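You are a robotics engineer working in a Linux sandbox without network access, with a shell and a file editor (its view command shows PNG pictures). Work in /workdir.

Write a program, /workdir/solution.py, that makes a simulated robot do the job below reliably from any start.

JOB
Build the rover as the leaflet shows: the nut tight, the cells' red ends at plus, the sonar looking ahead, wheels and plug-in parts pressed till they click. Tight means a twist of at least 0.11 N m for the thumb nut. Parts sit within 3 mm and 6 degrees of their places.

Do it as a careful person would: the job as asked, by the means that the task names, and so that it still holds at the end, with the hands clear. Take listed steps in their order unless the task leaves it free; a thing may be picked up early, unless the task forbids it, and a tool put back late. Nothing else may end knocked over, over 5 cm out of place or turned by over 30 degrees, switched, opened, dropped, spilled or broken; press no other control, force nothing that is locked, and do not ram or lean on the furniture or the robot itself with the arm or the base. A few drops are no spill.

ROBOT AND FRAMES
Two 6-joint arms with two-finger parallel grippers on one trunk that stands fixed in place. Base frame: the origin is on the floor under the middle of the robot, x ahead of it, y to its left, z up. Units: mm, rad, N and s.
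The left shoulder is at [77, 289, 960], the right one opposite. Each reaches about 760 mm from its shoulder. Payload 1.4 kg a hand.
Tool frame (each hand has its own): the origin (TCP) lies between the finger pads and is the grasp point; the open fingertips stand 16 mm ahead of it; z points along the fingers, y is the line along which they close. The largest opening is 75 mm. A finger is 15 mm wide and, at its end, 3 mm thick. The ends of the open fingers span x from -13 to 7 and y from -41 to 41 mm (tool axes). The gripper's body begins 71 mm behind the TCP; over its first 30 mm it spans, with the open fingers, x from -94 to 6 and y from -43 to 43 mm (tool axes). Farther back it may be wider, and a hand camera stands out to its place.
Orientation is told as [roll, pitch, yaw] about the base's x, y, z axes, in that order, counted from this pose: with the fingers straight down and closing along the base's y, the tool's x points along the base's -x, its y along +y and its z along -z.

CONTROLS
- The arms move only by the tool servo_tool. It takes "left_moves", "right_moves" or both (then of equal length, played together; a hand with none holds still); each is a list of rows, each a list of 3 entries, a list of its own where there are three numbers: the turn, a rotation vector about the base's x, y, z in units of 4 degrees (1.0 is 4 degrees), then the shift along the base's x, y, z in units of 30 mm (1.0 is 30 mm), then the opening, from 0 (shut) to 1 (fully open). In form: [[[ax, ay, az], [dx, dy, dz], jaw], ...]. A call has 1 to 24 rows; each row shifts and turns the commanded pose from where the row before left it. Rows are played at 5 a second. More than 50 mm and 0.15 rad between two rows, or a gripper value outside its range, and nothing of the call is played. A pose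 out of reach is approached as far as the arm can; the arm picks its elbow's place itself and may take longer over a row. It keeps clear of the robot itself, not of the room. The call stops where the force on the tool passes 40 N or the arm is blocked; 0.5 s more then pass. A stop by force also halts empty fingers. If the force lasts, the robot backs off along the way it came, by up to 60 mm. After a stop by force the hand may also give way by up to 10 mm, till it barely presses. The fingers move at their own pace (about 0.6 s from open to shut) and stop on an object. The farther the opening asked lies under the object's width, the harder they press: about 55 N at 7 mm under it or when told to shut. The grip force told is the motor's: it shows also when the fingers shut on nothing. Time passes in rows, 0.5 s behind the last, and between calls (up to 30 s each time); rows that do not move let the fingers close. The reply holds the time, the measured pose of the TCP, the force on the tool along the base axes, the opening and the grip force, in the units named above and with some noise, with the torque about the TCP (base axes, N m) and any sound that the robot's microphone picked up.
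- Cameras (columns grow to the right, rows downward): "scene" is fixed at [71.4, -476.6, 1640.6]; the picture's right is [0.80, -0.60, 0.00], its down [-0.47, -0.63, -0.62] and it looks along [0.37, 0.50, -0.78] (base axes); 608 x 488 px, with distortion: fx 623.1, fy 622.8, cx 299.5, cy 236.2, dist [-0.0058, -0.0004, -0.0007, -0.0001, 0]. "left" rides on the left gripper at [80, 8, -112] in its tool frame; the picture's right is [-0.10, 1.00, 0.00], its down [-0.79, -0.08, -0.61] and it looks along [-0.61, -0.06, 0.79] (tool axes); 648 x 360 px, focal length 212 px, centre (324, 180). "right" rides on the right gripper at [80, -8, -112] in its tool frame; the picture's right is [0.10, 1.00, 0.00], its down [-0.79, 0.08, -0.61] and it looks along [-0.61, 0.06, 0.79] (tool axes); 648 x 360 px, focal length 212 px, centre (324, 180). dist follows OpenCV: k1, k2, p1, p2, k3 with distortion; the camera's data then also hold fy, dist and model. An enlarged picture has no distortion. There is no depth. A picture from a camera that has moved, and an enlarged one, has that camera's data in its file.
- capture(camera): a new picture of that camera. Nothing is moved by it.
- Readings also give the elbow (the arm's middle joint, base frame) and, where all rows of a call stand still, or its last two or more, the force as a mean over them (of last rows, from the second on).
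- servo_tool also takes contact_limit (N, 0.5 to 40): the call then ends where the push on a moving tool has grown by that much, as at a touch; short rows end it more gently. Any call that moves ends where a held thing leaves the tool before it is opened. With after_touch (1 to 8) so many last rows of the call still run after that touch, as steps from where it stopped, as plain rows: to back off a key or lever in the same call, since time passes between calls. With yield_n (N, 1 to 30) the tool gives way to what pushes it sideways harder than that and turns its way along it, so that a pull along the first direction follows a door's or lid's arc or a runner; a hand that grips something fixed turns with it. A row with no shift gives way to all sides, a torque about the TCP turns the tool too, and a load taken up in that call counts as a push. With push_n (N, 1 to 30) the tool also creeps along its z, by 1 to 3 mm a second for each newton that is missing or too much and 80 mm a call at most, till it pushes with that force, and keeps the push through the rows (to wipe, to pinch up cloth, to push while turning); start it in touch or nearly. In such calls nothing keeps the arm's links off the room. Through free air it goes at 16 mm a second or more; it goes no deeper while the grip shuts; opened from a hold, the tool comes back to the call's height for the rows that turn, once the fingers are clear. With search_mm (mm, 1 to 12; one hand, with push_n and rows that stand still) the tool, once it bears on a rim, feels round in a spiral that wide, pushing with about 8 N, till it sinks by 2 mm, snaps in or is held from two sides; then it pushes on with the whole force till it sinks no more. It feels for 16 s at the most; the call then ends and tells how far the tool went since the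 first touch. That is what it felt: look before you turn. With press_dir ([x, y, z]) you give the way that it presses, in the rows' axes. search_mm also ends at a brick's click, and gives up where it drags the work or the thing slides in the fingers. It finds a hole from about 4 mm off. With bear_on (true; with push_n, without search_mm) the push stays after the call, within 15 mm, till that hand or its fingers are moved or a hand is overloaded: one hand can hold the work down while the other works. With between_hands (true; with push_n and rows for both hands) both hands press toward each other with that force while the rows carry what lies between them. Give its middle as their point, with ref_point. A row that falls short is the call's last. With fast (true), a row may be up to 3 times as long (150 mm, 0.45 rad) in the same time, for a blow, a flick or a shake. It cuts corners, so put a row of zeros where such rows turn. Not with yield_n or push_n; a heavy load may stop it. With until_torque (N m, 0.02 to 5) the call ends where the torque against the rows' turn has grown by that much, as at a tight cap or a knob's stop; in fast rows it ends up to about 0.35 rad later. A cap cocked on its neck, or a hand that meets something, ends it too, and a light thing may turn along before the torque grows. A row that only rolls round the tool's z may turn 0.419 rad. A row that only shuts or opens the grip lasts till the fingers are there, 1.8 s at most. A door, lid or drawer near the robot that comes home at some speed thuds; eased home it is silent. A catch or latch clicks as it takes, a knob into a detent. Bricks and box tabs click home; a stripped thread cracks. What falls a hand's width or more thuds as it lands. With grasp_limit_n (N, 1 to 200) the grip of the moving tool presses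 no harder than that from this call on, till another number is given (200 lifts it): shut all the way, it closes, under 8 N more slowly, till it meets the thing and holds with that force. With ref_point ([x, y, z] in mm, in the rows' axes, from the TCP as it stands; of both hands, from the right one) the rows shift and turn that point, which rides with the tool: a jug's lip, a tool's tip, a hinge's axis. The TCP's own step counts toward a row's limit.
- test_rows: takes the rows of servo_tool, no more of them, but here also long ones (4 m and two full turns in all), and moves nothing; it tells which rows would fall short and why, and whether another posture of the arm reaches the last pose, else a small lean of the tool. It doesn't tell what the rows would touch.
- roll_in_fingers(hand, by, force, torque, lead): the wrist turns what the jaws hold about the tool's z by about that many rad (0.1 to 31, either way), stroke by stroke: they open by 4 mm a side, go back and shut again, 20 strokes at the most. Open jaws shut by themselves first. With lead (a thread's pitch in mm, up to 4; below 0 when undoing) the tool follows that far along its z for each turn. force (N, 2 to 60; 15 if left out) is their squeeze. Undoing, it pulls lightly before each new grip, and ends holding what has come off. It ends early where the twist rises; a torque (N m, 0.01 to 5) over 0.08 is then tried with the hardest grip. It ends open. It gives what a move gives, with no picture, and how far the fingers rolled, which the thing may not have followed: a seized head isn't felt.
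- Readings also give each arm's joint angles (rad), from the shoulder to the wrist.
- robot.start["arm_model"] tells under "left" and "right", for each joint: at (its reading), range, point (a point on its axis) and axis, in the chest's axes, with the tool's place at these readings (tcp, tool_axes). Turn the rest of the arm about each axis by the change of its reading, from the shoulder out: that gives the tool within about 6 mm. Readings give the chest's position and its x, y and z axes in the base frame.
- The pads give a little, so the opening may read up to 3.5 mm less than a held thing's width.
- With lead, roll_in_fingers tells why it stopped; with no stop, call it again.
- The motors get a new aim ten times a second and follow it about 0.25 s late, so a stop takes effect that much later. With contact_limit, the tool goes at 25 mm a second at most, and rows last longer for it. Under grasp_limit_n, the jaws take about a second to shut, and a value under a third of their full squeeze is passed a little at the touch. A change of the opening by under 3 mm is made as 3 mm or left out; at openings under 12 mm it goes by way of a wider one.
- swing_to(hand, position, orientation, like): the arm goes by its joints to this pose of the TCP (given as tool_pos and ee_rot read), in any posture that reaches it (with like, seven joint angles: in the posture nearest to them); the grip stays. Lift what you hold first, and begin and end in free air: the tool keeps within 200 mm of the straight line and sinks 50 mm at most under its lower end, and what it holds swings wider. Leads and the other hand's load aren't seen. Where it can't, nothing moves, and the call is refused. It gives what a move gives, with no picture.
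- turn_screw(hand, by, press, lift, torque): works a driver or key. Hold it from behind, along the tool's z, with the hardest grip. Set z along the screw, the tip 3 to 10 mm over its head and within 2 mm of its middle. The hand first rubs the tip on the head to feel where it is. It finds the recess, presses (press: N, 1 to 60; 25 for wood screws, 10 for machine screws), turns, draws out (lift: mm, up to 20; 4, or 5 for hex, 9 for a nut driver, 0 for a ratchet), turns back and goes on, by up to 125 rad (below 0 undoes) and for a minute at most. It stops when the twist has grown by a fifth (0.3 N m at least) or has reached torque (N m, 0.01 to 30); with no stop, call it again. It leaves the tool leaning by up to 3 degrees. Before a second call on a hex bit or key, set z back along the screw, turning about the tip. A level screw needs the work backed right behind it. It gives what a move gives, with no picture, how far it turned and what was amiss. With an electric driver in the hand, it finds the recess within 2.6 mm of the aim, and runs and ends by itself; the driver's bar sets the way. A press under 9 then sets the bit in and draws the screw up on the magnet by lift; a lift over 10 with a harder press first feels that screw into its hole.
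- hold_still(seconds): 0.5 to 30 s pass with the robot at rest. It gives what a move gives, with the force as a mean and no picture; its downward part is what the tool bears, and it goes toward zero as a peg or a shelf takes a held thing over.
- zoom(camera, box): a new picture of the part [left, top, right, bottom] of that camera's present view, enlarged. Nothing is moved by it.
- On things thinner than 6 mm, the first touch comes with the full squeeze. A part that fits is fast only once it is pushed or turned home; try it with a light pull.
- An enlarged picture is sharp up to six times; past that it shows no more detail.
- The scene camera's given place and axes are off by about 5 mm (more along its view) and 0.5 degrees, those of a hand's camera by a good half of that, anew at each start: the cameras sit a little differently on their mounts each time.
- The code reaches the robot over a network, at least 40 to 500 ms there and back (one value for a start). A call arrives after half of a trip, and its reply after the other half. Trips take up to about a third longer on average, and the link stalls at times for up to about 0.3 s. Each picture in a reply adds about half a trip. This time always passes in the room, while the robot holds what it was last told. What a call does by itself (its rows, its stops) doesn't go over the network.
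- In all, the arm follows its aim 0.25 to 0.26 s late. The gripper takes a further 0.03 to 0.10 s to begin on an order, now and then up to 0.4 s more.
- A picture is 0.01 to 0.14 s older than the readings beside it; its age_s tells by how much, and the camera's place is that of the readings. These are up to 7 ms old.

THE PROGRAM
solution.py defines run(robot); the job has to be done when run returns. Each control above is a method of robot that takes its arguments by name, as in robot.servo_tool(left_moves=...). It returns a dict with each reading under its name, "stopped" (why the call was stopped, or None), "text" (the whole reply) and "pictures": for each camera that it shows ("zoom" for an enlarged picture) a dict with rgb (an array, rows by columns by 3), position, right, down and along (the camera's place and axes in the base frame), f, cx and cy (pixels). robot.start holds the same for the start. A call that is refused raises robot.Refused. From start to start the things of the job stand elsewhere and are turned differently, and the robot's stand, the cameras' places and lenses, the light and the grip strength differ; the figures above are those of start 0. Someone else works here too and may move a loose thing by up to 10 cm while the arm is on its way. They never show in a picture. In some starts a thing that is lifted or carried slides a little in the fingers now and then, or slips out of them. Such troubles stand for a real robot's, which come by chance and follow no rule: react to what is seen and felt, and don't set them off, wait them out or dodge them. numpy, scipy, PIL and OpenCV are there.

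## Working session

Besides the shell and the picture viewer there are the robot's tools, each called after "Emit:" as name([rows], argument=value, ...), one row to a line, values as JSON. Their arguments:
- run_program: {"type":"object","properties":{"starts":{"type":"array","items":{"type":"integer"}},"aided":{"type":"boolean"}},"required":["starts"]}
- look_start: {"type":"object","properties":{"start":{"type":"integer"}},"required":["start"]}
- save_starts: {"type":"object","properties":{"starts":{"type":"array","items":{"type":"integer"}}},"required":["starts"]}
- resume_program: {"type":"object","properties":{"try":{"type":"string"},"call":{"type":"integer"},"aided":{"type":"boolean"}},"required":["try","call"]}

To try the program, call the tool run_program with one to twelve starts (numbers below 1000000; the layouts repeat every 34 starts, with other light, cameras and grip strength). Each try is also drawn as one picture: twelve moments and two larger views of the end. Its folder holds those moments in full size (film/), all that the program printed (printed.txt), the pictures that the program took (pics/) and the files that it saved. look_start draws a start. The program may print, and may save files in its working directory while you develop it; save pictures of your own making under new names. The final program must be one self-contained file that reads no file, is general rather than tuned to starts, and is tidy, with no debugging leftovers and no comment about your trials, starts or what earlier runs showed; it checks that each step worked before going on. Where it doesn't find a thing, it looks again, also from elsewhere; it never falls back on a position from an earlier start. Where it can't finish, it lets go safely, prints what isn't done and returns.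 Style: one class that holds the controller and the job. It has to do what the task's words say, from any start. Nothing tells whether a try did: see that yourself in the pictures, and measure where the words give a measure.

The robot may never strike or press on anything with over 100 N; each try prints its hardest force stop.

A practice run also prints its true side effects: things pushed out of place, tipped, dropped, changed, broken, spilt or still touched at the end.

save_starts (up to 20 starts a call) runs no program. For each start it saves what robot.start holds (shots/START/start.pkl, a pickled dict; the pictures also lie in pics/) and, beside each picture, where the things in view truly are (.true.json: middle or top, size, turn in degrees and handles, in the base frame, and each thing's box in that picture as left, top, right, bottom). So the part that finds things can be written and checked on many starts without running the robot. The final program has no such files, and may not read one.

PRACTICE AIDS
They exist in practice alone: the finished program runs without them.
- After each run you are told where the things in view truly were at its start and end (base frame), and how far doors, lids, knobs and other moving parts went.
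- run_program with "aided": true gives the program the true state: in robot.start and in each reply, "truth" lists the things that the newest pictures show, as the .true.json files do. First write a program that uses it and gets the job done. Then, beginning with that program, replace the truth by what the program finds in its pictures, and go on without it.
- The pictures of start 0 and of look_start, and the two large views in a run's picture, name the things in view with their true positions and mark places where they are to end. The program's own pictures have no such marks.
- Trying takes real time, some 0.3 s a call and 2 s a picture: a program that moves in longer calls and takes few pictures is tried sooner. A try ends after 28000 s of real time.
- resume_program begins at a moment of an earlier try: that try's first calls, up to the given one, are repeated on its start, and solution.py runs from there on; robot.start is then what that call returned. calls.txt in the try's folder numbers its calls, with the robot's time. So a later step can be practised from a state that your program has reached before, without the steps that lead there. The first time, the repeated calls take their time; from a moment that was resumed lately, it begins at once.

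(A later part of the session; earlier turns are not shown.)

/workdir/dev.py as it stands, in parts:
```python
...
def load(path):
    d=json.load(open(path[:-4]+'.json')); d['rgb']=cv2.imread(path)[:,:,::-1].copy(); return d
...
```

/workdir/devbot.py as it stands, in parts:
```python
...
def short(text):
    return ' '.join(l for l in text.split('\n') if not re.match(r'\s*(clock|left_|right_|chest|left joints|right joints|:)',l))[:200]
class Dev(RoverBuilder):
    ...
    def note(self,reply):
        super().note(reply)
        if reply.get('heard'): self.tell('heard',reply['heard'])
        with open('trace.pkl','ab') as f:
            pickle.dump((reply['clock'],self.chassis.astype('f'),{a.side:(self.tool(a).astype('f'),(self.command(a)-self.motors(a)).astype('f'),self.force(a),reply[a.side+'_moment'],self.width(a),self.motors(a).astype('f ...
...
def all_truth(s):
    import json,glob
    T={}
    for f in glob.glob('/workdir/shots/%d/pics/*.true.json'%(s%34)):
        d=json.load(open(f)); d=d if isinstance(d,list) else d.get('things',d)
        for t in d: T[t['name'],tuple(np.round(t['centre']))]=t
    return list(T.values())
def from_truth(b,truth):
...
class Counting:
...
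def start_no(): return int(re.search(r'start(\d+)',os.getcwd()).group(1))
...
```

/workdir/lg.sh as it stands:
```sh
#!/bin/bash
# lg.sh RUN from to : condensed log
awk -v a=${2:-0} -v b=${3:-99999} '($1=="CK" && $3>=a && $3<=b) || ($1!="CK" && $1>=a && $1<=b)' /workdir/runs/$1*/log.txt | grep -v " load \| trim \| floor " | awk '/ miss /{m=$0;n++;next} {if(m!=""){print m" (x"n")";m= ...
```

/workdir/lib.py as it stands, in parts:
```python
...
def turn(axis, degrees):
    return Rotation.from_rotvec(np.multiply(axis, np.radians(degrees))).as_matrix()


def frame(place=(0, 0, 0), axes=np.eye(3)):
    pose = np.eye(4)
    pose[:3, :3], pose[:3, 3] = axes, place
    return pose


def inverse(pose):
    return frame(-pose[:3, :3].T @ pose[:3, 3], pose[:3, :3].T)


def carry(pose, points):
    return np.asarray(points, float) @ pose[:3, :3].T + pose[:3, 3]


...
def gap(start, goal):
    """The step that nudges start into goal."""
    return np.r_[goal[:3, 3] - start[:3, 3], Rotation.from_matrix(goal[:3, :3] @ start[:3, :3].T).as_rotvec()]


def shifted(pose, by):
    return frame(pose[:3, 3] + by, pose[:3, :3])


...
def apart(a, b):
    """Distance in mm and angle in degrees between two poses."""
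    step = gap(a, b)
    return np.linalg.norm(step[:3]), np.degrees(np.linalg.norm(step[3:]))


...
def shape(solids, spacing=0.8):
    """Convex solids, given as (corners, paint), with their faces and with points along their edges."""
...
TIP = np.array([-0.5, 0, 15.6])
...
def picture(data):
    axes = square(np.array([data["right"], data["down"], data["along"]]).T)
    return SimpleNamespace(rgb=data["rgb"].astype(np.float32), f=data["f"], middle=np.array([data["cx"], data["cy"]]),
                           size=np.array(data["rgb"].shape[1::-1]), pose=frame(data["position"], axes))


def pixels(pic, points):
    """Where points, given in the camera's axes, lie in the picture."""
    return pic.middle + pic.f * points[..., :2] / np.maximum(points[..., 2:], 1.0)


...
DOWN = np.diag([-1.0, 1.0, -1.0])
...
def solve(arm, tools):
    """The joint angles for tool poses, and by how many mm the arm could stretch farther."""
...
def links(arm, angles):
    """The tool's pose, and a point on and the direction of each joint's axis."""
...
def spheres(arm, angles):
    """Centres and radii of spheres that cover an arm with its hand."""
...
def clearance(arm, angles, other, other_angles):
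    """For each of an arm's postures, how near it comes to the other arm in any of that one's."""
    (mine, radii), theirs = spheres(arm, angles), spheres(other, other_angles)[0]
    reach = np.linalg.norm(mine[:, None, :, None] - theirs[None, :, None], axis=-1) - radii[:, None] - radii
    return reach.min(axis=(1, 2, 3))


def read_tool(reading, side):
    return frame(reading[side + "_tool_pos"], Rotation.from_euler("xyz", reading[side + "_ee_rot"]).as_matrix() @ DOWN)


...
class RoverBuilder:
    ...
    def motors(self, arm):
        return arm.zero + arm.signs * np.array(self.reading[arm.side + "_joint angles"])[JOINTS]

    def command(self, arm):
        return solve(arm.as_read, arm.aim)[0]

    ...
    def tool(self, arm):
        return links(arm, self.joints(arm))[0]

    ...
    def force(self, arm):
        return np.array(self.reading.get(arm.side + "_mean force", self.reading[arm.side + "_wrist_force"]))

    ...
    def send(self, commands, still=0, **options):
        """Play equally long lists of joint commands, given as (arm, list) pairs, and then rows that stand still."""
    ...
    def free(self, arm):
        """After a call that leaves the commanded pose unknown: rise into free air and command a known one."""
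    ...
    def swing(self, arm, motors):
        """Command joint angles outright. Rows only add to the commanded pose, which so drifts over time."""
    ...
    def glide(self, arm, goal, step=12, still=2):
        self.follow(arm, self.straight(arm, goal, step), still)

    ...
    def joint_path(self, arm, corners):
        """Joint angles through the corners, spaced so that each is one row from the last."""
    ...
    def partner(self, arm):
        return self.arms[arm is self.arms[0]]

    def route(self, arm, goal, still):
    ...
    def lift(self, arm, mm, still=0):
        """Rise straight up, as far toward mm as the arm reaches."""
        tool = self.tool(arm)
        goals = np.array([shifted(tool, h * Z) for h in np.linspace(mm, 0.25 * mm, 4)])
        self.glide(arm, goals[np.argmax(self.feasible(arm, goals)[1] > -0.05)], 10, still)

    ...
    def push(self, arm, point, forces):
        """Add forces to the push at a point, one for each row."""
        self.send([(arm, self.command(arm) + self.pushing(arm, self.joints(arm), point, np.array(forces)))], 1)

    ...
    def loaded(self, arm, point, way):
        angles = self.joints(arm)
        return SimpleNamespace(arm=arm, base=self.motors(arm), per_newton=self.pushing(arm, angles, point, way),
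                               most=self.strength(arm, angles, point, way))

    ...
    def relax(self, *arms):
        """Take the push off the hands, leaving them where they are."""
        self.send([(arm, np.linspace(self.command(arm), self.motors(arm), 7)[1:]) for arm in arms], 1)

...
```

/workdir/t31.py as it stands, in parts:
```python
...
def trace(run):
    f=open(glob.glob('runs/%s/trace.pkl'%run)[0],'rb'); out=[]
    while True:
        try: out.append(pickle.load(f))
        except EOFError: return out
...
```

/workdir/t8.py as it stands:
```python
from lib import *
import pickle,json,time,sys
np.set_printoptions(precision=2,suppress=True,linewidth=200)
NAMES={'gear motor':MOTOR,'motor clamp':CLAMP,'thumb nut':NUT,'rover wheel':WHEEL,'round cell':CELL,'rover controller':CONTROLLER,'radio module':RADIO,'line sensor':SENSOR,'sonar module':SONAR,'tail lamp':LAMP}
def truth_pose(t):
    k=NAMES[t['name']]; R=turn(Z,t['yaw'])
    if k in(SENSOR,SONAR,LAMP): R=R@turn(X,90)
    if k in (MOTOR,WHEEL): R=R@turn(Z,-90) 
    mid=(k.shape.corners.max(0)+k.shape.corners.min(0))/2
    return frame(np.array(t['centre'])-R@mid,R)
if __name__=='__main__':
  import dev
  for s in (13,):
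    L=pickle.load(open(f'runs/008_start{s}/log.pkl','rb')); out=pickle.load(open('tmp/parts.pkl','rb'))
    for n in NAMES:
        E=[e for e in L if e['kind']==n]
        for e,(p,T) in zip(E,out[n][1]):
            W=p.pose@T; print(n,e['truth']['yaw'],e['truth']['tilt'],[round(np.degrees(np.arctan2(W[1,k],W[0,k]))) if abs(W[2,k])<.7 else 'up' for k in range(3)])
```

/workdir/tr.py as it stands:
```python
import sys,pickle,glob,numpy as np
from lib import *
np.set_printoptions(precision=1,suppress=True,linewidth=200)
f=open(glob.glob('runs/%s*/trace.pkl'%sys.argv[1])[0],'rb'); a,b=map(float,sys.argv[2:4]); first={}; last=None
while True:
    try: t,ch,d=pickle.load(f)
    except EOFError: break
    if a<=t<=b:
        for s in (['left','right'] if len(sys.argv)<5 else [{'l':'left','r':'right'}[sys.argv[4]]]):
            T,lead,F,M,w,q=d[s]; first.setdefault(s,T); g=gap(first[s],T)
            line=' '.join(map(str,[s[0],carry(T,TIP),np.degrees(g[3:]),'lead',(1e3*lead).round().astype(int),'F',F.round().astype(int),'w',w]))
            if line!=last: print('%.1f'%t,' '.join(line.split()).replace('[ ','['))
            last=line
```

```bash
cd /workdir; python3 - <<'E'
s=open('devbot.py').read()
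s=s.replace("""        with open('trace.pkl','ab') as f:""","""        if (t:=short(reply.get('text',''))).strip() and 'pictures' in reply and 'zoom' not in reply['pictures']:
            with open('texts.txt','a') as f: f.write('%.1f %s\\n'%(reply['clock'],t))
        with open('trace.pkl','ab') as f:""")
open('devbot.py','w').write(s)
E
cat > solution.py <<'E'
import sys; sys.path.insert(0,'/workdir')
from devbot import *
@guarded
def run(robot):
    b=Dev(Counting(robot)); from_truth(b,all_truth(start_no()))
    for a in b.arms: b.swing(a,b.motors(a))
    a=b.arms[1]; a.opening=0.
    goal=frame((500,-450,740),turn(Y,-28)@DOWN)@frame(-TIP); P=carry(goal,TIP)
    def lag(): return apart(a.aim,read_tool(b.reading,a.side))[0]
    for v in range(6):
        b.route(a,solve(a,shifted(goal,40*Z))[0],2); b.glide(a,shifted(goal,-15*Z),4,1); b.push(a,P,[-2*Z,-4*Z])
        p=b.loaded(a,P,-Z); f=4; out=[]
        try:
            while f<min(38,p.most):
                step,still=[(3,2),(1,2),(0.4,1),(3,0),(3,2),(3,2)][v] if lag()>95 else (3,2)
                if v>3 and lag()>95:
                    for k in range(1+(v==5)):
                        r=robot.servo_tool(right_moves=[[[0,0,0],[0,0,0],0]]*15,push_n=30,press_dir=[0,0,-1],**({'bear_on':True} if v==5 else {}))
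                        b.note(r); print(v,'push_n',r['stopped'],b.force(a),carry(b.tool(a),TIP),r['text'].replace('\n',' | ') if start_no()==14 and k==0 and v==4 else short(r['text']))
                    b.free(a); break
                ramp=np.linspace(f,f+step,3)[1:]; b.send([(a,p.base+np.outer(ramp,p.per_newton))],still); f+=step
                out.append('%.0f:%d/%d'%(f,lag(),np.linalg.norm(b.force(a))))
            else: b.relax(a); b.lift(a,40)
        except Setback as e: out.append(str(e)[:60])
        print(v,'most',p.most,' '.join(out[-4:]))
    print((1e3*p.per_newton).round(1))
E
python3 -c "import ast;ast.parse(open('solution.py').read())"
```

```text
(no output)
```

Emit:
run_program(starts=[14])

```text
start 14: the program ran to its end; ended at 225 s after 124 calls; force stops 0; side effects: none; picture: runs/063_start14/film.png
truly, at the start (base frame, mm): rover chassis middle [339.0, -85.0, 766.0], turned -100.0 degrees; gear motor middle [251.0, 81.0, 750.0], turned -108.0 degrees; gear motor middle [269.0, -230.0, 750.0], turned -59.0 degrees; motor clamp middle [308.0, 148.0, 746.0], turned 98.0 degrees; rover wheel middle [475.0, 264.0, 768.0], turned -177.0 degrees; round cell middle [435.0, 222.0, 755.0], turned -87.0 degrees; line sensor middle [462.0, 33.0, 747.0], turned 174.0 degrees; rover wheel middle [479.0, 184.0, 768.0], turned -177.0 degrees; round cell middle [395.0, 219.0, 755.0], turned -87.0 degrees; line sensor middle [414.0, 74.0, 747.0], turned -140.0 degrees; thumb nut middle [506.0, -28.0, 747.0], turned 163.0 degrees; rover controller middle [386.0, -197.0, 748.0], turned 6.0 degrees; radio module middle [320.0, -190.0, 748.0], turned -9.0 degrees; sonar module middle [631.0, -325.0, 750.0], turned 89.0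 degrees; tail lamp middle [393.0, -295.0, 748.0], turned -36.0 degrees; wheel rest middle [442.0, 222.0, 747.0], turned -87.0 degrees
truly, at the end (base frame, mm): rover chassis middle [339.0, -85.0, 766.0], turned -100.0 degrees; gear motor middle [251.0, 81.0, 750.0], turned -108.0 degrees; gear motor middle [269.0, -230.0, 750.0], turned -59.0 degrees; motor clamp middle [308.0, 148.0, 746.0], turned 98.0 degrees; rover wheel middle [475.0, 264.0, 768.0], turned -177.0 degrees; round cell middle [435.0, 222.0, 755.0], turned -87.0 degrees; line sensor middle [462.0, 33.0, 747.0], turned 174.0 degrees; rover wheel middle [479.0, 184.0, 768.0], turned -177.0 degrees; round cell middle [395.0, 219.0, 755.0], turned -87.0 degrees; line sensor middle [414.0, 74.0, 747.0], turned -140.0 degrees; thumb nut middle [506.0, -28.0, 747.0], turned 163.0 degrees; rover controller middle [386.0, -197.0, 748.0], turned 6.0 degrees; radio module middle [320.0, -190.0, 748.0], turned -9.0 degrees; sonar module middle [631.0, -325.0, 750.0], turned 89.0 degrees; tail lamp middle [393.0, -295.0, 748.0], turned -36.0 degrees; wheel rest middle [442.0, 222.0, 747.0], turned -87.0 degrees
0 most 31 22:115/22 25:128/24 28:140/26 31:155/29
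1 most 31 28:140/27 29:145/28 30:150/29 31:155/30
2 most 31 30:151/29 31:153/29 31:155/30 31:157/30
3 most 31 22:115/22 25:128/24 28:140/26 31:155/29
4 push_n None [-7.31  1.82 27.91] [ 494.33 -446.96  731.93] clock: 190.4 | left_tool_pos: [314.2, 105.5, 960.2] | left_ee_rot: [-0.01, 0.005, -0.013] | left_wrist_force: [0.0, -0.3, -0.9] | left_mean force: [0.07, 0.0, -0.05] | left_moment: [-0.03, -0.02, -0.03] | left_width: 75.0 | left_grasp_force: 0.0 | left_joint angles: [0.574, 0.325, 0.0, 1.525, 1.292, 1.559, 0.562] | left_elbow: [147.0, 243.0, 1210.1] | right_tool_pos: [485.5, -446.0, 739.8] | right_ee_rot: [0.016, -0.457, -0.009] | right_wrist_force: [-8.2, 2.4, 30.5] | right_mean force: [-7.31, 1.82, 27.91] | right_moment: [-0.06, -0.17, 0.03] | right_width: 0.0 | right_grasp_force: 39.9 | right_joint angles: [-0.363, 0.773, 0.0, 1.794, 0.147, 1.401, -0.319] | right_elbow: [251.0, -372.1, 1149.2] | right joints allow a turn about the tool's z of: [2.443, -1.745] | chest position: [-0.6, 0.4, 959.9] | chest axes: [[1.0, 0.0, 0.0007], [0.0, 1.0, -0.0005], [-0.0007, 0.0005, 1.0]]
4 most 31 10:55/10 13:71/13 16:86/18 19:102/19
5 push_n None [-7.47  2.11 28.07] [ 494.42 -447.24  731.69] 
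5 push_n None [-8.97  2.63 30.64] [ 494.44 -448.23  732.05] 
5 most 31 10:55/9 13:71/11 16:86/17 19:101/19
[-0.   5.6  3.3  7.7 -1.5  0. ]
```

```bash
cd /workdir
cat > t33.py <<'E'
from t31 import *
for run in sorted(glob.glob('runs/%s*'%sys.argv[1])):
    T=trace(run[5:]); L=[(float(l.split()[2]),' '.join(l.split()[3:])) for l in open(run+'/log.txt') if l.startswith('CK')]; out=[]
    for s in('left','right'):
        on=None
        for t,ch,d in T:
            tool,lead,F,M,w,q=d[s]; ex=np.maximum(lead-FRICTION[1],FRICTION[0]-lead)
            bad=ex[:3].max()>0.03 and np.linalg.norm(F)<3.5 or ex[3:].max()>0.06 and np.linalg.norm(F)<2.5
            if bad and on is None: on=[t,t,0,lead,carry(tool,TIP),q]
            if bad: on[1]=t; on[2]+=1
            if not bad and on:
                if on[2]>1: out.append((on[0],'%s %.0f-%.0f %s lead %s tip %s q %s'%(s[0],on[0],on[1],[x for c,x in L if c<=on[0]][-1][-12:],(1e3*on[3]).astype(int),on[4].astype(int),on[5].round(1))))
                on=None
    for o in sorted(out): print(run[14:],' '.join(o[1].split()))
E
python3 t33.py 062
```

```text
14 r 369-369 motor clamp lead [ -4 -11 65 -19 5 9] tip [308 159 777] q [ 1. 1.2 0.3 1.5 0.1 -0.7]
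14 l 527-549 he thumb nut lead [-58 52 -41 -23 13 45] tip [248 -77 797] q [-1.2 0.6 1.5 0.9 0. 0.8]
14 l 1025-1035 he thumb nut lead [-54 25 14 10 5 20] tip [282 -78 771] q [-1.1 0.7 1.5 0.7 0. 0.8]
14 l 1245-1248 wheels home lead [-44 52 5 26 -45 -35] tip [433 -32 770] q [-0.5 0.9 1.3 0.7 -0.7 0.9]
14 l 1260-1319 wheels home lead [-44 62 1 33 -58 -39] tip [431 -35 767] q [-0.5 0.9 1.3 0.7 -0.7 0.9]
14 r 1260-1271 wheels home lead [-627 -561 425 -10 477 1676] tip [357 -4 788] q [ 1. 0.8 1.2 1.2 -0.4 -1.2]
14 r 1277-1318 wheels home lead [ -379 409 226 -1392 355 -292] tip [ 332 -198 936] q [ 0.8 -0.3 2.6 0.2 -0.7 -1.7]
2 l 1526-1562 line sensor lead [ -31 -42 89 -79 129 -181] tip [333 -97 777] q [-1.1 0.7 1.5 0.5 0.6 -0.8]
2 l 1569-1575 line sensor lead [ -48 -38 165 -154 188 -282] tip [ 330 -104 756] q [-1.1 0.8 1.3 0.6 0.5 -0.7]
2 l 1622-1678 line sensor lead [ 1389 -70 328 473 -1368 -440] tip [339 -98 786] q [-1.2 0.7 1.6 0.3 0.7 -0.8]
2 l 1684-1687 line sensor lead [ 473 41 82 59 -471 -87] tip [336 25 756] q [-0.7 0.4 2. 0.2 0. -1.2]
22 l 836-844 he thumb nut lead [ -2 2 40 40 -28 -9] tip [ 283 -110 770] q [-1.2 0.7 1.5 0.6 0.1 1. ]
22 l 1046-1048 wheels home lead [-74 80 -64 -10 -70 55] tip [451 37 809] q [-0.4 0.9 1.1 1. -0.7 0.9]
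22 l 1057-1070 wheels home lead [-105 105 -42 -53 -79 56] tip [457 46 782] q [-0.4 0.9 1.2 0.9 -0.6 0.8]
22 l 1083-1088 wheels home lead [-139 137 -86 -47 -98 68] tip [462 44 787] q [-0.4 0.8 1.2 0.9 -0.6 0.8]
22 l 1110-1129 wheels home lead [-142 175 -129 -34 -85 77] tip [453 40 790] q [-0.4 0.8 1.2 0.9 -0.6 0.7]
22 l 1190-1192 wheels home lead [-116 -38 -64 -313 -327 2] tip [443 -31 762] q [-0.5 1. 1. 0.9 -0.7 0.8]
22 r 1190-1194 wheels home lead [116 -3 -3 -7 365 -3] tip [ 445 -144 760] q [0.1 0.6 1.9 0.1 0.5 1.6]
22 l 1262-1264 wheels home lead [-111 -33 -59 -293 -297 3] tip [443 -32 761] q [-0.5 1. 1. 0.9 -0.7 0.8]
22 r 1262-1266 wheels home lead [115 0 -1 -15 340 3] tip [ 447 -145 761] q [0.1 0.7 1.8 0.4 0.5 1.6]
22 l 1320-1321 wheels home lead [-112 -34 -61 -301 -293 2] tip [443 -31 761] q [-0.5 1. 1. 0.9 -0.7 0.8]
22 r 1320-1323 wheels home lead [118 -3 -2 -5 337 0] tip [ 446 -144 760] q [0.1 0.8 1.6 0.7 0.5 1.6]
22 l 1376-1377 wheels home lead [-111 -36 -59 -306 -298 1] tip [444 -31 763] q [-0.5 1. 1. 0.9 -0.7 0.8]
22 r 1376-1379 wheels home lead [116 0 0 12 308 0] tip [ 447 -144 760] q [0.1 0.7 1.7 0.4 0.6 1.5]
22 l 1436-1437 wheels home lead [-122 -38 -66 -337 -325 6] tip [442 -32 760] q [-0.5 1. 1. 0.9 -0.7 0.8]
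22 r 1436-1439 wheels home lead [130 -3 -1 -4 382 -3] tip [ 446 -145 760] q [0.1 0.7 1.8 0.5 0.5 1.6]
25 r 91-91 nd the parts lead [ -4 -28 43 -12 12 -7] tip [ 325 -27 1072] q [ 0.8 0.3 0.7 1.8 -0.3 0.9]
25 l 1444-1449 nt the wheel lead [ 4 -15 44 -24 -6 -7] tip [516 53 772] q [-0.6 1.3 0.2 1.5 0.1 0.6]
25 l 1468-1470 nt the wheel lead [ 0 -43 125 -65 -10 -7] tip [499 29 760] q [-0.7 1.4 0.1 1.5 0.3 0.6]
25 l 1498-1498 nt the wheel lead [ 7 -81 137 -85 19 10] tip [500 47 752] q [-0.7 1.5 0. 1.6 0.3 0.6]
25 l 1662-1664 wheels home lead [ -92 -4 -10 -38 -255 0] tip [489 213 759] q [ 0.1 0.7 1.9 0.1 -0.5 -1.7]
25 r 1662-1666 wheels home lead [ 123 -19 -28 -184 277 2] tip [508 98 762] q [ 0.6 1.2 0.7 0.8 0.6 -1. ]
25 l 1727-1728 wheels home lead [-105 -5 -12 -46 -293 -2] tip [488 212 761] q [ 0.1 0.7 1.9 0.1 -0.5 -1.6]
25 r 1727-1731 wheels home lead [ 142 -19 -30 -172 286 0] tip [508 100 763] q [ 0.6 1.1 0.9 0.6 0.8 -1. ]
25 l 1794-1795 wheels home lead [-105 -3 -11 -43 -288 -2] tip [488 212 759] q [ 0.1 0.7 1.9 0.1 -0.5 -1.6]
25 r 1794-1797 wheels home lead [ 143 -21 -32 -172 289 2] tip [508 100 762] q [ 0.6 1.1 0.9 0.6 0.7 -1. ]
25 l 1860-1861 wheels home lead [-105 -8 -11 -52 -301 2] tip [485 211 762] q [ 0.1 0.7 1.9 0.1 -0.5 -1.7]
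25 r 1860-1864 wheels home lead [ 144 -19 -29 -169 292 0] tip [508 102 764] q [ 0.6 1.1 0.8 0.6 0.7 -1. ]
25 l 1920-1921 wheels home lead [-104 -6 -11 -51 -287 5] tip [485 211 757] q [ 0.1 0.7 1.9 0.1 -0.5 -1.7]
25 r 1920-1924 wheels home lead [ 143 -20 -29 -170 295 4] tip [509 101 762] q [ 0.6 1.1 0.8 0.6 0.8 -1. ]
25 l 1983-1984 wheels home lead [-106 -5 -15 -63 -294 0] tip [484 213 760] q [ 0.1 0.7 1.8 0.4 -0.5 -1.7]
25 r 1983-1987 wheels home lead [ 146 -18 -28 -154 296 0] tip [509 100 760] q [ 0.6 1.2 0.8 0.7 0.8 -1. ]
29 l 481-952 he thumb nut lead [ 4 68 21 -62 14 -10] tip [ 258 -112 776] q [-1.2 0.7 1.4 0.7 -0. 0.9]
29 r 946-968 he thumb nut lead [257 113 -44 -16 -91 188] tip [ 436 -128 840] q [ 0.6 0.6 1.3 1.1 -0. -0.9]
29 l 1016-1070 he thumb nut lead [ 8 67 12 -56 -8 8] tip [ 261 -110 773] q [-1.2 0.7 1.4 0.7 -0. 0.9]
29 l 1123-1124 he thumb nut lead [ 5 130 39 236 122 60] tip [561 6 763] q [-0.3 1.1 1.4 -0.5 -0.8 -1.2]
29 l 1181-1183 he thumb nut lead [ 5 125 46 209 126 66] tip [565 5 761] q [-0.3 1. 1.4 -0.1 -0.7 -1.1]
3 r 339-341 he thumb nut lead [ -4 146 51 302 -61 -47] tip [551 172 757] q [ 0.6 1.3 1. -0.3 0.4 1.4]
3 l 481-481 he thumb nut lead [ 3 29 -41 21 8 9] tip [494 153 791] q [-0.4 1. 0.8 1.4 0.1 0.7]
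3 r 501-502 he thumb nut lead [ -4 147 45 296 -63 -43] tip [551 175 757] q [ 0.6 1.3 1. -0.3 0.4 1.4]
3 r 538-540 he thumb nut lead [ -3 142 54 293 -68 -48] tip [550 176 756] q [ 0.6 1.3 1. -0.3 0.4 1.4]
4 r 1439-1463 wheels home lead [ -460 -391 1124 -1314 461 3319] tip [444 -21 771] q [ 0.9 1. 1. 1.1 -0.4 -1.3]
4 l 1441-1492 wheels home lead [-55 113 0 3 -77 -36] tip [518 -22 796] q [-0.5 1. 0.8 0.9 -0.7 0.8]
4 l 1634-1636 wheels home lead [-112 -41 -74 -320 -190 0] tip [495 -49 761] q [-0.5 0.9 1.4 0.1 -0.7 0.5]
4 r 1634-1638 wheels home lead [141 11 21 100 294 -2] tip [ 515 -158 756] q [0. 1.1 1.1 1. 0.6 1.3]
4 l 1703-1704 wheels home lead [-127 -43 -77 -358 -236 0] tip [495 -50 759] q [-0.5 1. 1.1 0.5 -0.8 0.6]
4 r 1703-1706 wheels home lead [159 13 19 98 295 -3] tip [ 514 -157 757] q [-0. 1.2 0.8 1.3 0.7 1.3]
4 l 1740-1742 wheels home lead [-22 41 -43 15 16 -19] tip [500 -36 761] q [-0.5 0.9 1.5 0.1 -0.5 0.7]
4 l 1839-1841 wheels home lead [-135 -32 -56 -292 -303 -2] tip [514 -48 760] q [-0.5 1.1 1. 0.6 -0.6 0.8]
4 r 1839-1843 wheels home lead [140 1 3 36 270 -3] tip [ 516 -159 757] q [-0. 1.1 1. 1. 0.7 1.5]
5 l 1114-1122 nt the wheel lead [ 2 -69 -11 129 -15 0] tip [ 290 -120 794] q [-1.2 0.7 1.4 0.6 0.1 0.9]
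5 l 1363-1363 wheels home lead [ 3 35 -43 28 -3 8] tip [429 11 795] q [-0.7 1.3 0.2 1.7 0.1 0.5]
5 r 2166-2224 nt the sonar lead [ -5 271 -178 0 -95 10] tip [306 46 837] q [ 1.2 0.7 1.3 1.3 -0.8 1.7]
5 l 2789-2798 wheels home lead [-38 45 -56 -21 28 -57] tip [438 -31 761] q [-0.5 0.9 1.3 0.6 -0.7 0.8]
5 l 2803-2828 wheels home lead [-42 -1 -36 -26 17 -51] tip [436 -32 752] q [-0.5 0.8 1.4 0.4 -0.7 0.7]
5 l 2984-2986 wheels home lead [ -98 -32 -66 -273 -238 -2] tip [438 -47 758] q [-0.6 0.7 1.7 -0. -0.6 0.8]
5 r 2984-2988 wheels home lead [102 0 4 18 274 0] tip [ 440 -163 759] q [0. 0.8 1.7 0.5 0.6 1.5]
5 l 3043-3045 wheels home lead [-100 -34 -66 -275 -237 -1] tip [438 -46 759] q [-0.6 0.7 1.7 -0. -0.6 0.8]
5 r 3043-3048 wheels home lead [104 2 2 20 272 -4] tip [ 440 -164 759] q [0. 0.8 1.7 0.5 0.6 1.5]
5 l 3110-3112 wheels home lead [-122 -38 -72 -342 -309 0] tip [438 -51 761] q [-0.6 0.9 1.3 0.5 -0.7 0.7]
5 r 3110-3115 wheels home lead [130 3 5 36 303 0] tip [ 439 -163 756] q [-0. 0.9 1.5 0.8 0.7 1.5]
5 l 3177-3178 wheels home lead [-106 -36 -63 -321 -278 0] tip [435 -49 762] q [-0.6 0.9 1.3 0.5 -0.7 0.7]
5 r 3177-3181 wheels home lead [115 4 6 31 273 -1] tip [ 438 -163 757] q [-0. 0.9 1.5 0.8 0.7 1.5]
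```

View /workdir/start0/pics/000_scene.png

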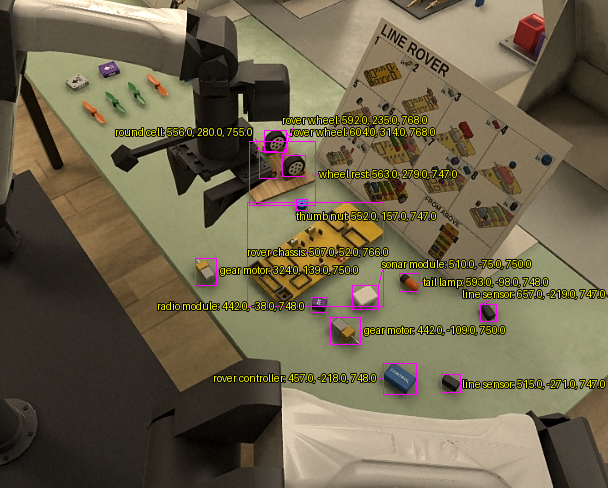

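```bash
cd /workdir; t=$(grep "halted.*48 N" runs/062_start5/log.txt | awk '{print $1}'); ./lg.sh 062_start5 $(echo $t | awk '{print $1-30}') $t | tail -4; python3 tr.py 062_start5 $(echo $t | awk '{print $1-12}') $t; python3 - <<'E'
from t31 import *
T=trace('062_start5')
import re
t=[float(l.split()[0]) for l in open('runs/062_start5/log.txt') if 'halted' in l and '48 N' in l][0]
k=np.argmin([abs(x[0]-t) for x in T])
for s in('left','right'): print(T[k][2][s][5],T[k][2][s][0][:3,:].round(2).tolist(),T[k][2][s][2])
E
cat runs/063_start14/texts.txt | cut -d' ' -f2- | sed 's/[-0-9.]\+/N/g' | sort | uniq -c
```

```text
1992.7 part tail lamp 0.95 276 [-3.8 -0.5 1. -0. -0. -0.2] sw 0.01
1999.0 part tail lamp 0.81 304 [-0.6 -1.5 0.1 0.3 0.4 -0.1] sw -0.00
2003.8 grip 15.6 15.1 [0.6 0. 1.3 -0. 0.8 -0. ]
2013.3 halted stopped in row 22 (right hand): the force on the tool passed its limit at 48 N (the readings are from after the stop
2001.6 l [257.6 480.4 948.9] [0. -0. 0.] lead [3 -4 4 -2 0 -5] F [1 0 0] w 21.1
2001.6 r [351.1 -205.3 747.8] [0. 0. 0.] lead [-1 12 -5 11 9 4] F [-2 0 1] w 28.1
2003.8 l [257.6 480.4 948.9] [0. -0. 0.] lead [3 -4 4 -2 0 -5] F [0 0 0] w 21.1
2003.8 r [351.2 -205.1 749.1] [0. 0.2 -0. ] lead [-1 12 -1 4 8 4] F [-2 0 1] w 15.1
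2006.3 l [257.6 480.4 948.9] [0. -0. 0.] lead [3 -4 4 -2 0 -5] F [0 0 0] w 21.1
2006.3 r [351.8 -205. 788.2] [0.1 -0. -0. ] lead [-1 -25 -12 13 8 4] F [1 0 -1] w 15.1
2006.3 l [257.6 480.4 948.9] [0. -0. 0.] lead [3 -4 4 -2 0 -5] F [0 0 0] w 21.1
2006.3 r [351.8 -205. 788.2] [0.1 -0. -0. ] lead [-1 -25 -12 13 8 4] F [1 0 -1] w 15.1
2008.2 l [257.6 480.4 948.9] [0. -0. 0.] lead [3 -4 4 -2 0 -5] F [1 -1 -1] w 21.1
2008.2 r [351.8 -205. 788.2] [0.1 -0. -0. ] lead [-1 -25 -12 13 8 4] F [0 1 -2] w 15.1
2013.3 l [257.6 480.4 948.9] [0. -0. 0.] lead [3 -4 4 -2 0 -5] F [0 -1 -1] w 21.1
2013.3 r [292.2 36. 816.9] [1.4 -79.7 59.5] lead [-13 230 113 -570 -131 18] F [0 -1 4] w 15.1
[ 0.75 -0.14  1.76  1.22  0.04 -0.03] [[-0.699999988079071, -0.6800000071525574, 0.1899999976158142, 254.27000427246094], [-0.6600000262260437, 0.7300000190734863, 0.17000000178813934, 477.4200134277344], [-0.25999999046325684, -0.009999999776482582, -0.9700000286102295, 963.8300170898438]] [ 0.1 -0.7 -0.7]
[ 1.07  0.33  1.95  0.22 -0.3   0.28] [[-0.5899999737739563, -0.6000000238418579, 0.5299999713897705, 283.6199951171875], [-0.49000000953674316, 0.800000011920929, 0.3499999940395355, 30.290000915527344], [-0.6399999856948853, -0.05000000074505806, -0.7699999809265137, 828.5999755859375]] [ 0.3 -1.1  4. ]cat: runs/063_start14/texts.txt: No such file or directory
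```

```bash
cd /workdir; cat > t34.py <<'E'
import json,cv2,numpy as np,sys
from lib import *
def draw(f,x,z,zl,ys):
    d=json.load(open(f[:-4]+'.json')); im=cv2.imread(f); d['rgb']=im; p=picture(d)
    for zz,c in((z,(0,255,0)),(zl,(0,0,255))):
        P=np.array([(x,y,zz) for y in np.linspace(*ys,60)]); L=carry(inverse(p.pose),P)
        for u,l in zip(pixels(p,L),L):
            if l[2]>10: cv2.circle(im,tuple(int(v) for v in u),1,c,-1)
    return cv2.resize(im,(int(360*im.shape[1]/im.shape[0]),360))
fs=['shots/%d/pics/000_%s.png'%(s,c) for s in (0,5) for c in('scene','left','right')]
ims=[draw(f,*map(float,sys.argv[1:4]),(-450,450)) for f in fs]
rows=[np.hstack(ims[:3]),np.hstack(ims[3:])]; w=min(r.shape[1] for r in rows)
cv2.imwrite('tmp/m.png',np.vstack([r[:,:w] for r in rows]))
E
python3 t34.py 150 890 820
```

```text
(no output)
```

View /workdir/tmp/m.png

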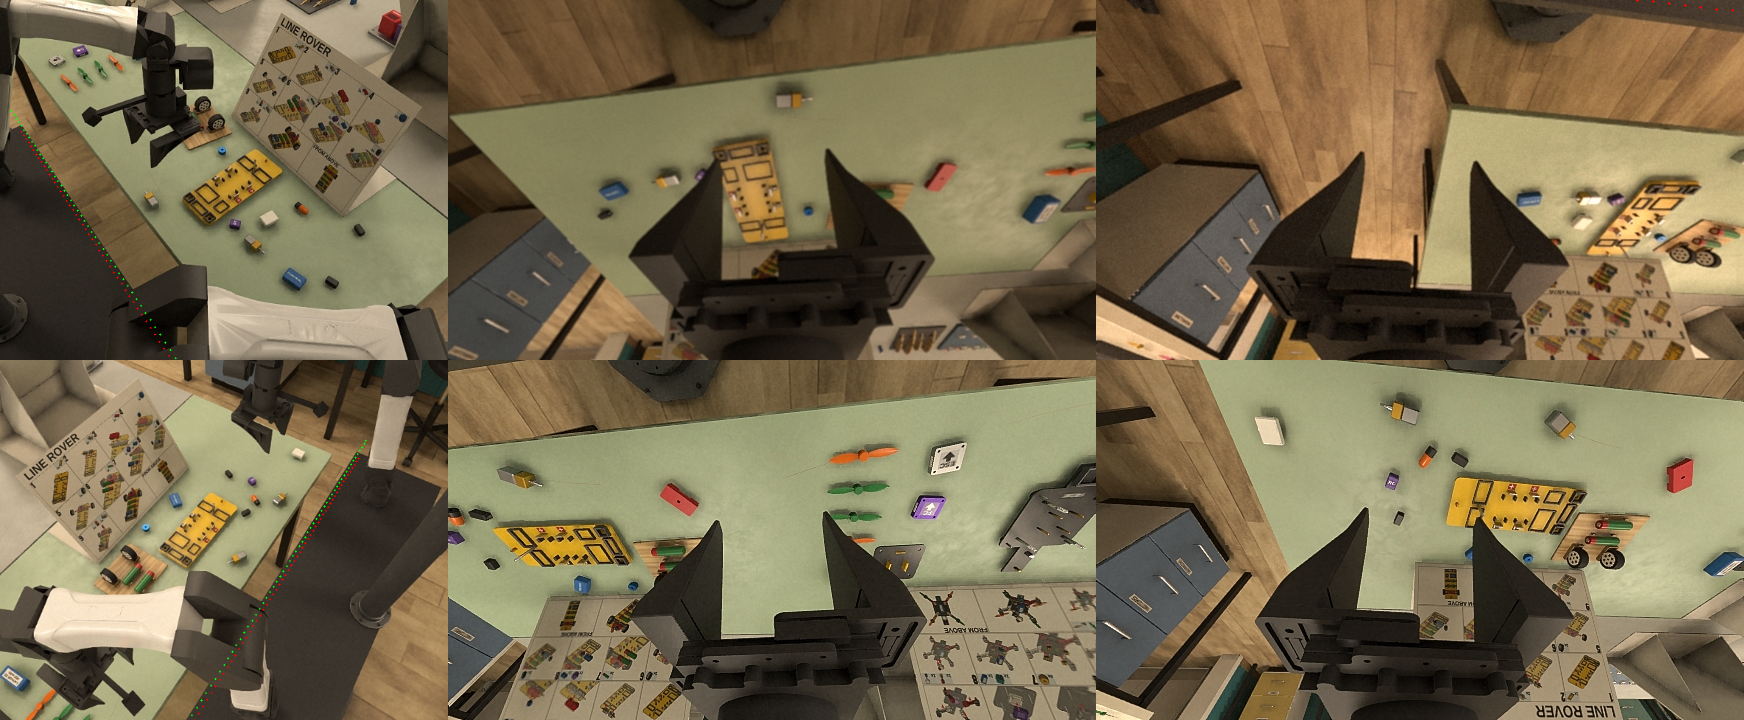

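```bash
cd /workdir
cat > solution.py <<'E'
import sys; sys.path.insert(0,'/workdir')
from devbot import *
@guarded
def run(robot):
    b=Dev(Counting(robot)); from_truth(b,all_truth(start_no())); rng=np.random.default_rng(start_no()); out=[]
    for a in b.arms: b.swing(a,b.motors(a))
    for a in b.arms: b.route(a,a.home,2)
    def test(a,q):
        way=b.joint_path(a,[b.command(a),q]); way=way[np.linspace(0,len(way)-1,min(len(way),8)).astype(int)]
        aims=[a.aim,*links(a.as_read,way)[0]]; st=[gap(p,r) for p,r in zip(aims,aims[1:])]
        r=robot.test_rows(**{a.side+'_moves':[[(s[3:]/np.radians(4)).tolist(),(s[:3]/30).tolist(),0.4] for s in st]})
        return r,len(st)
    def draw(a,lo,hi):
        while True:
            R=Rotation.from_euler('ZYZ',rng.uniform((-180,0,-180),(180,55,180)),degrees=True).as_matrix()@DOWN
            q,room=solve(a.as_read,frame(rng.uniform(lo,hi),R))[0],0
            if (q>a.limits[:,0]+.1).all() and (q<a.limits[:,1]-.1).all() and q[2]>.35: return q
    def box(a,q):
        c,r=spheres(a,q); d=np.linalg.norm(np.maximum(c-(150,1e4,893),0),axis=1)-r; return d.min()
    mode=start_no()//34
    if mode==0:
        for k in range(200):
            a=b.arms[k%2]
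            while not -25<box(a,q:=draw(a,(200,-250,750),(400,250,830)))<70: pass
            r,n=test(a,q); out.append((a.side,q,None,n,r['text']))
    else:
        for side in(0,1):
          a,o=b.arms[side],b.arms[1-side]
          for rep in range(3):
            while box(o,qo:=draw(o,(350,-100,860),(450,100,880)))<80: pass
            b.route(o,qo,3); qo=b.motors(o)
            for k in range(35):
                while True:
                    q=draw(a,(300,-200,760),(520,200,900)); cl=clearance(a,np.linspace(a.home,q,8),o,qo[None])
                    if -25<cl[-1]<70 and cl[:-1].min()>cl[-1] and box(a,q)>70: break
                r,n=test(a,q); out.append((a.side,q,qo,n,r['text']))
          b.route(o,o.home,2)
    pickle.dump(out,open('tests.pkl','wb')); print({k:str(v)[:300] for k,v in r.items()})
E
python3 -c "import ast;ast.parse(open('solution.py').read())"
```

```text
(no output)
```

Emit:
run_program(starts=[22,56])

```text
start 22: the program ran to its end; ended at 25 s after 206 calls; force stops 0; side effects: none; picture: runs/064_start22/film.png
truly, at the start (base frame, mm): rover chassis middle [392.0, -53.0, 766.0], turned -91.0 degrees; gear motor middle [340.0, 52.0, 750.0], turned -100.0 degrees; gear motor middle [326.0, -165.0, 750.0], turned -108.0 degrees; motor clamp middle [324.0, 246.0, 746.0], turned 63.0 degrees; rover wheel middle [473.0, 241.0, 768.0], turned -167.0 degrees; round cell middle [442.0, 193.0, 755.0], turned -77.0 degrees; line sensor middle [468.0, -286.0, 747.0], turned 141.0 degrees; rover wheel middle [491.0, 163.0, 768.0], turned -167.0 degrees; round cell middle [403.0, 184.0, 755.0], turned -77.0 degrees; line sensor middle [273.0, -185.0, 747.0], turned 165.0 degrees; thumb nut middle [557.0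, 7.0, 747.0], turned -156.0 degrees; rover controller middle [421.0, -142.0, 748.0], turned -173.0 degrees; radio module middle [598.0, -263.0, 748.0], turned -164.0 degrees; sonar module middle [515.0, -177.0, 750.0], turned -133.0 degrees; tail lamp middle [333.0, -324.0, 748.0], turned -99.0 degrees; wheel rest middle [448.0, 194.0, 747.0], turned -77.0 degrees
truly, at the end (base frame, mm): rover chassis middle [392.0, -53.0, 766.0], turned -91.0 degrees; gear motor middle [340.0, 52.0, 750.0], turned -100.0 degrees; gear motor middle [326.0, -165.0, 750.0], turned -108.0 degrees; motor clamp middle [324.0, 246.0, 746.0], turned 63.0 degrees; rover wheel middle [473.0, 241.0, 768.0], turned -167.0 degrees; round cell middle [442.0, 193.0, 755.0], turned -77.0 degrees; line sensor middle [468.0, -286.0, 747.0], turned 141.0 degrees; rover wheel middle [491.0, 163.0, 768.0], turned -167.0 degrees; round cell middle [403.0, 184.0, 755.0], turned -77.0 degrees; line sensor middle [273.0, -185.0, 747.0], turned 165.0 degrees; thumb nut middle [557.0, 7.0, 747.0], turned -156.0 degrees; rover controller middle [421.0, -142.0, 748.0], turned -173.0 degrees; radio module middle [598.0, -263.0, 748.0], turned -164.0 degrees; sonar module middle [515.0, -177.0, 750.0], turned -133.0 degrees; tail lamp middle [333.0, -324.0, 748.0], turned -99.0 degrees; small propeller middle [305.0, 545.0, 746.0], turned -86.0 degrees
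{'stopped': 'None', 'text': 'every row is in reach', 'every row is in reach': '', 'pictures': '{}'}

start 56: the program ran to its end; ended at 71 s after 232 calls; force stops 0; side effects: none; picture: runs/064_start56/film.png
truly, at the start (base frame, mm): rover chassis middle [392.0, -53.0, 766.0], turned -91.0 degrees; gear motor middle [340.0, 52.0, 750.0], turned -100.0 degrees; gear motor middle [326.0, -165.0, 750.0], turned -108.0 degrees; motor clamp middle [324.0, 246.0, 746.0], turned 63.0 degrees; rover wheel middle [473.0, 241.0, 768.0], turned -167.0 degrees; round cell middle [442.0, 193.0, 755.0], turned -77.0 degrees; line sensor middle [468.0, -286.0, 747.0], turned 141.0 degrees; rover wheel middle [491.0, 163.0, 768.0], turned -167.0 degrees; round cell middle [403.0, 184.0, 755.0], turned -77.0 degrees; line sensor middle [273.0, -185.0, 747.0], turned 165.0 degrees; thumb nut middle [557.0, 7.0, 747.0], turned -156.0 degrees; rover controller middle [421.0, -142.0, 748.0], turned -173.0 degrees; radio module middle [598.0, -263.0, 748.0], turned -164.0 degrees; sonar module middle [515.0, -177.0, 750.0], turned -133.0 degrees; tail lamp middle [333.0, -324.0, 748.0], turned -99.0 degrees; wheel rest middle [448.0, 194.0, 747.0], turned -77.0 degrees
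truly, at the end (base frame, mm): rover chassis middle [392.0, -53.0, 766.0], turned -91.0 degrees; gear motor middle [340.0, 52.0, 750.0], turned -100.0 degrees; gear motor middle [326.0, -165.0, 750.0], turned -108.0 degrees; motor clamp middle [324.0, 246.0, 746.0], turned 63.0 degrees; round cell middle [442.0, 193.0, 755.0], turned -77.0 degrees; line sensor middle [468.0, -286.0, 747.0], turned 141.0 degrees; rover wheel middle [491.0, 163.0, 768.0], turned -167.0 degrees; round cell middle [403.0, 184.0, 755.0], turned -77.0 degrees; line sensor middle [273.0, -185.0, 747.0], turned 165.0 degrees; thumb nut middle [557.0, 7.0, 747.0], turned -156.0 degrees; rover controller middle [421.0, -142.0, 748.0], turned -173.0 degrees; radio module middle [598.0, -263.0, 748.0], turned -164.0 degrees; sonar module middle [515.0, -177.0, 750.0], turned -133.0 degrees; tail lamp middle [333.0, -324.0, 748.0], turned -99.0 degrees; small propeller middle [305.0, 545.0, 746.0], turned -86.0 degrees; small propeller middle [357.0, 545.0, 746.0], turned -89.0 degrees
{'stopped': 'None', 'text': 'every row is in reach', 'every row is in reach': '', 'pictures': '{}'}
```

```bash
cd /workdir; cat > t35.py <<'E'
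from devbot import *
class R: start=pickle.load(open('shots/22/start.pkl','rb'))
b=Dev(R); A={a.side:a for a in b.arms}
for s in (22,56):
    D=pickle.load(open('runs/064_start%d/tests.pkl'%s,'rb')); C=collections.Counter(); ex={}; rows=[]
    for side,q,qo,n,t in D:
        k=re.sub(r'[-0-9.]+','N',t)[:90]; C[k]+=1; ex[k]=t; a=A[side]
        c,r=spheres(a,q); d=np.linalg.norm(np.maximum(c-(150,1e4,893),0),axis=1)-r
        rows.append((d.min() if qo is None else clearance(a,q[None],b.partner(a),qo[None])[0],'every' not in t,d.argmin()))
    for k,n in C.most_common(4): print(n,ex[k][:420])
    r=np.array(rows); print([(lo,int(r[(r[:,0]>=lo)&(r[:,0]<lo+10),1].sum()),int(((r[:,0]>=lo)&(r[:,0]<lo+10)).sum())) for lo in range(-30,70,10)])
    print([(round(x[0]),int(x[2])) for x in rows if x[1] and x[0]>10])
E
python3 t35.py; cat runs/064*/texts.txt
```

```text
160 every row is in reach
21 left hand would fall short: row 8 (row 8: the arm would meet the robot's body; short by 11.0 mm and 0.105 rad; no clear posture reaches the last pose from here; it does with the tool turned by [0.052, 0.262, -0.035] rad about the base axes)
18 right hand would fall short: row 8 (row 8: the arm would meet the robot's body; short by 13.0 mm and 0.052 rad; no clear posture reaches the last pose from here; it does with the tool turned by [-0.227, 0.052, -0.122] rad about the base axes)
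1 right hand would fall short: row 7, 8 (row 7: the arm would meet the robot's body; short by 17.0 mm and 0.035 rad; no clear posture reaches the last pose from here)
[(-30, 17, 24), (-20, 7, 12), (-10, 7, 10), (0, 7, 18), (10, 2, 23), (20, 0, 19), (30, 0, 16), (40, 0, 29), (50, 0, 17), (60, 0, 32)]
[(13, 3), (10, 5)]
190 every row is in reach
14 right hand would fall short: row 8 (row 8: the arm would meet the other arm; short by 4.0 mm and 0.0 rad; no clear posture reaches the last pose from here; it does with the tool turned by [-0.017, 0.262, -0.017] rad about the base axes)
6 left hand would fall short: row 8 (row 8: the arm would meet the other arm; short by 22.0 mm and 0.105 rad; no clear posture reaches the last pose from here; it does with the tool turned by [0.122, -0.227, -0.017] rad about the base axes)
[(-30, 4, 12), (-20, 5, 28), (-10, 4, 17), (0, 6, 28), (10, 1, 20), (20, 0, 20), (30, 0, 19), (40, 0, 25), (50, 0, 19), (60, 0, 22)]
[(12, 9)]cat: 'runs/064*/texts.txt': No such file or directory
```

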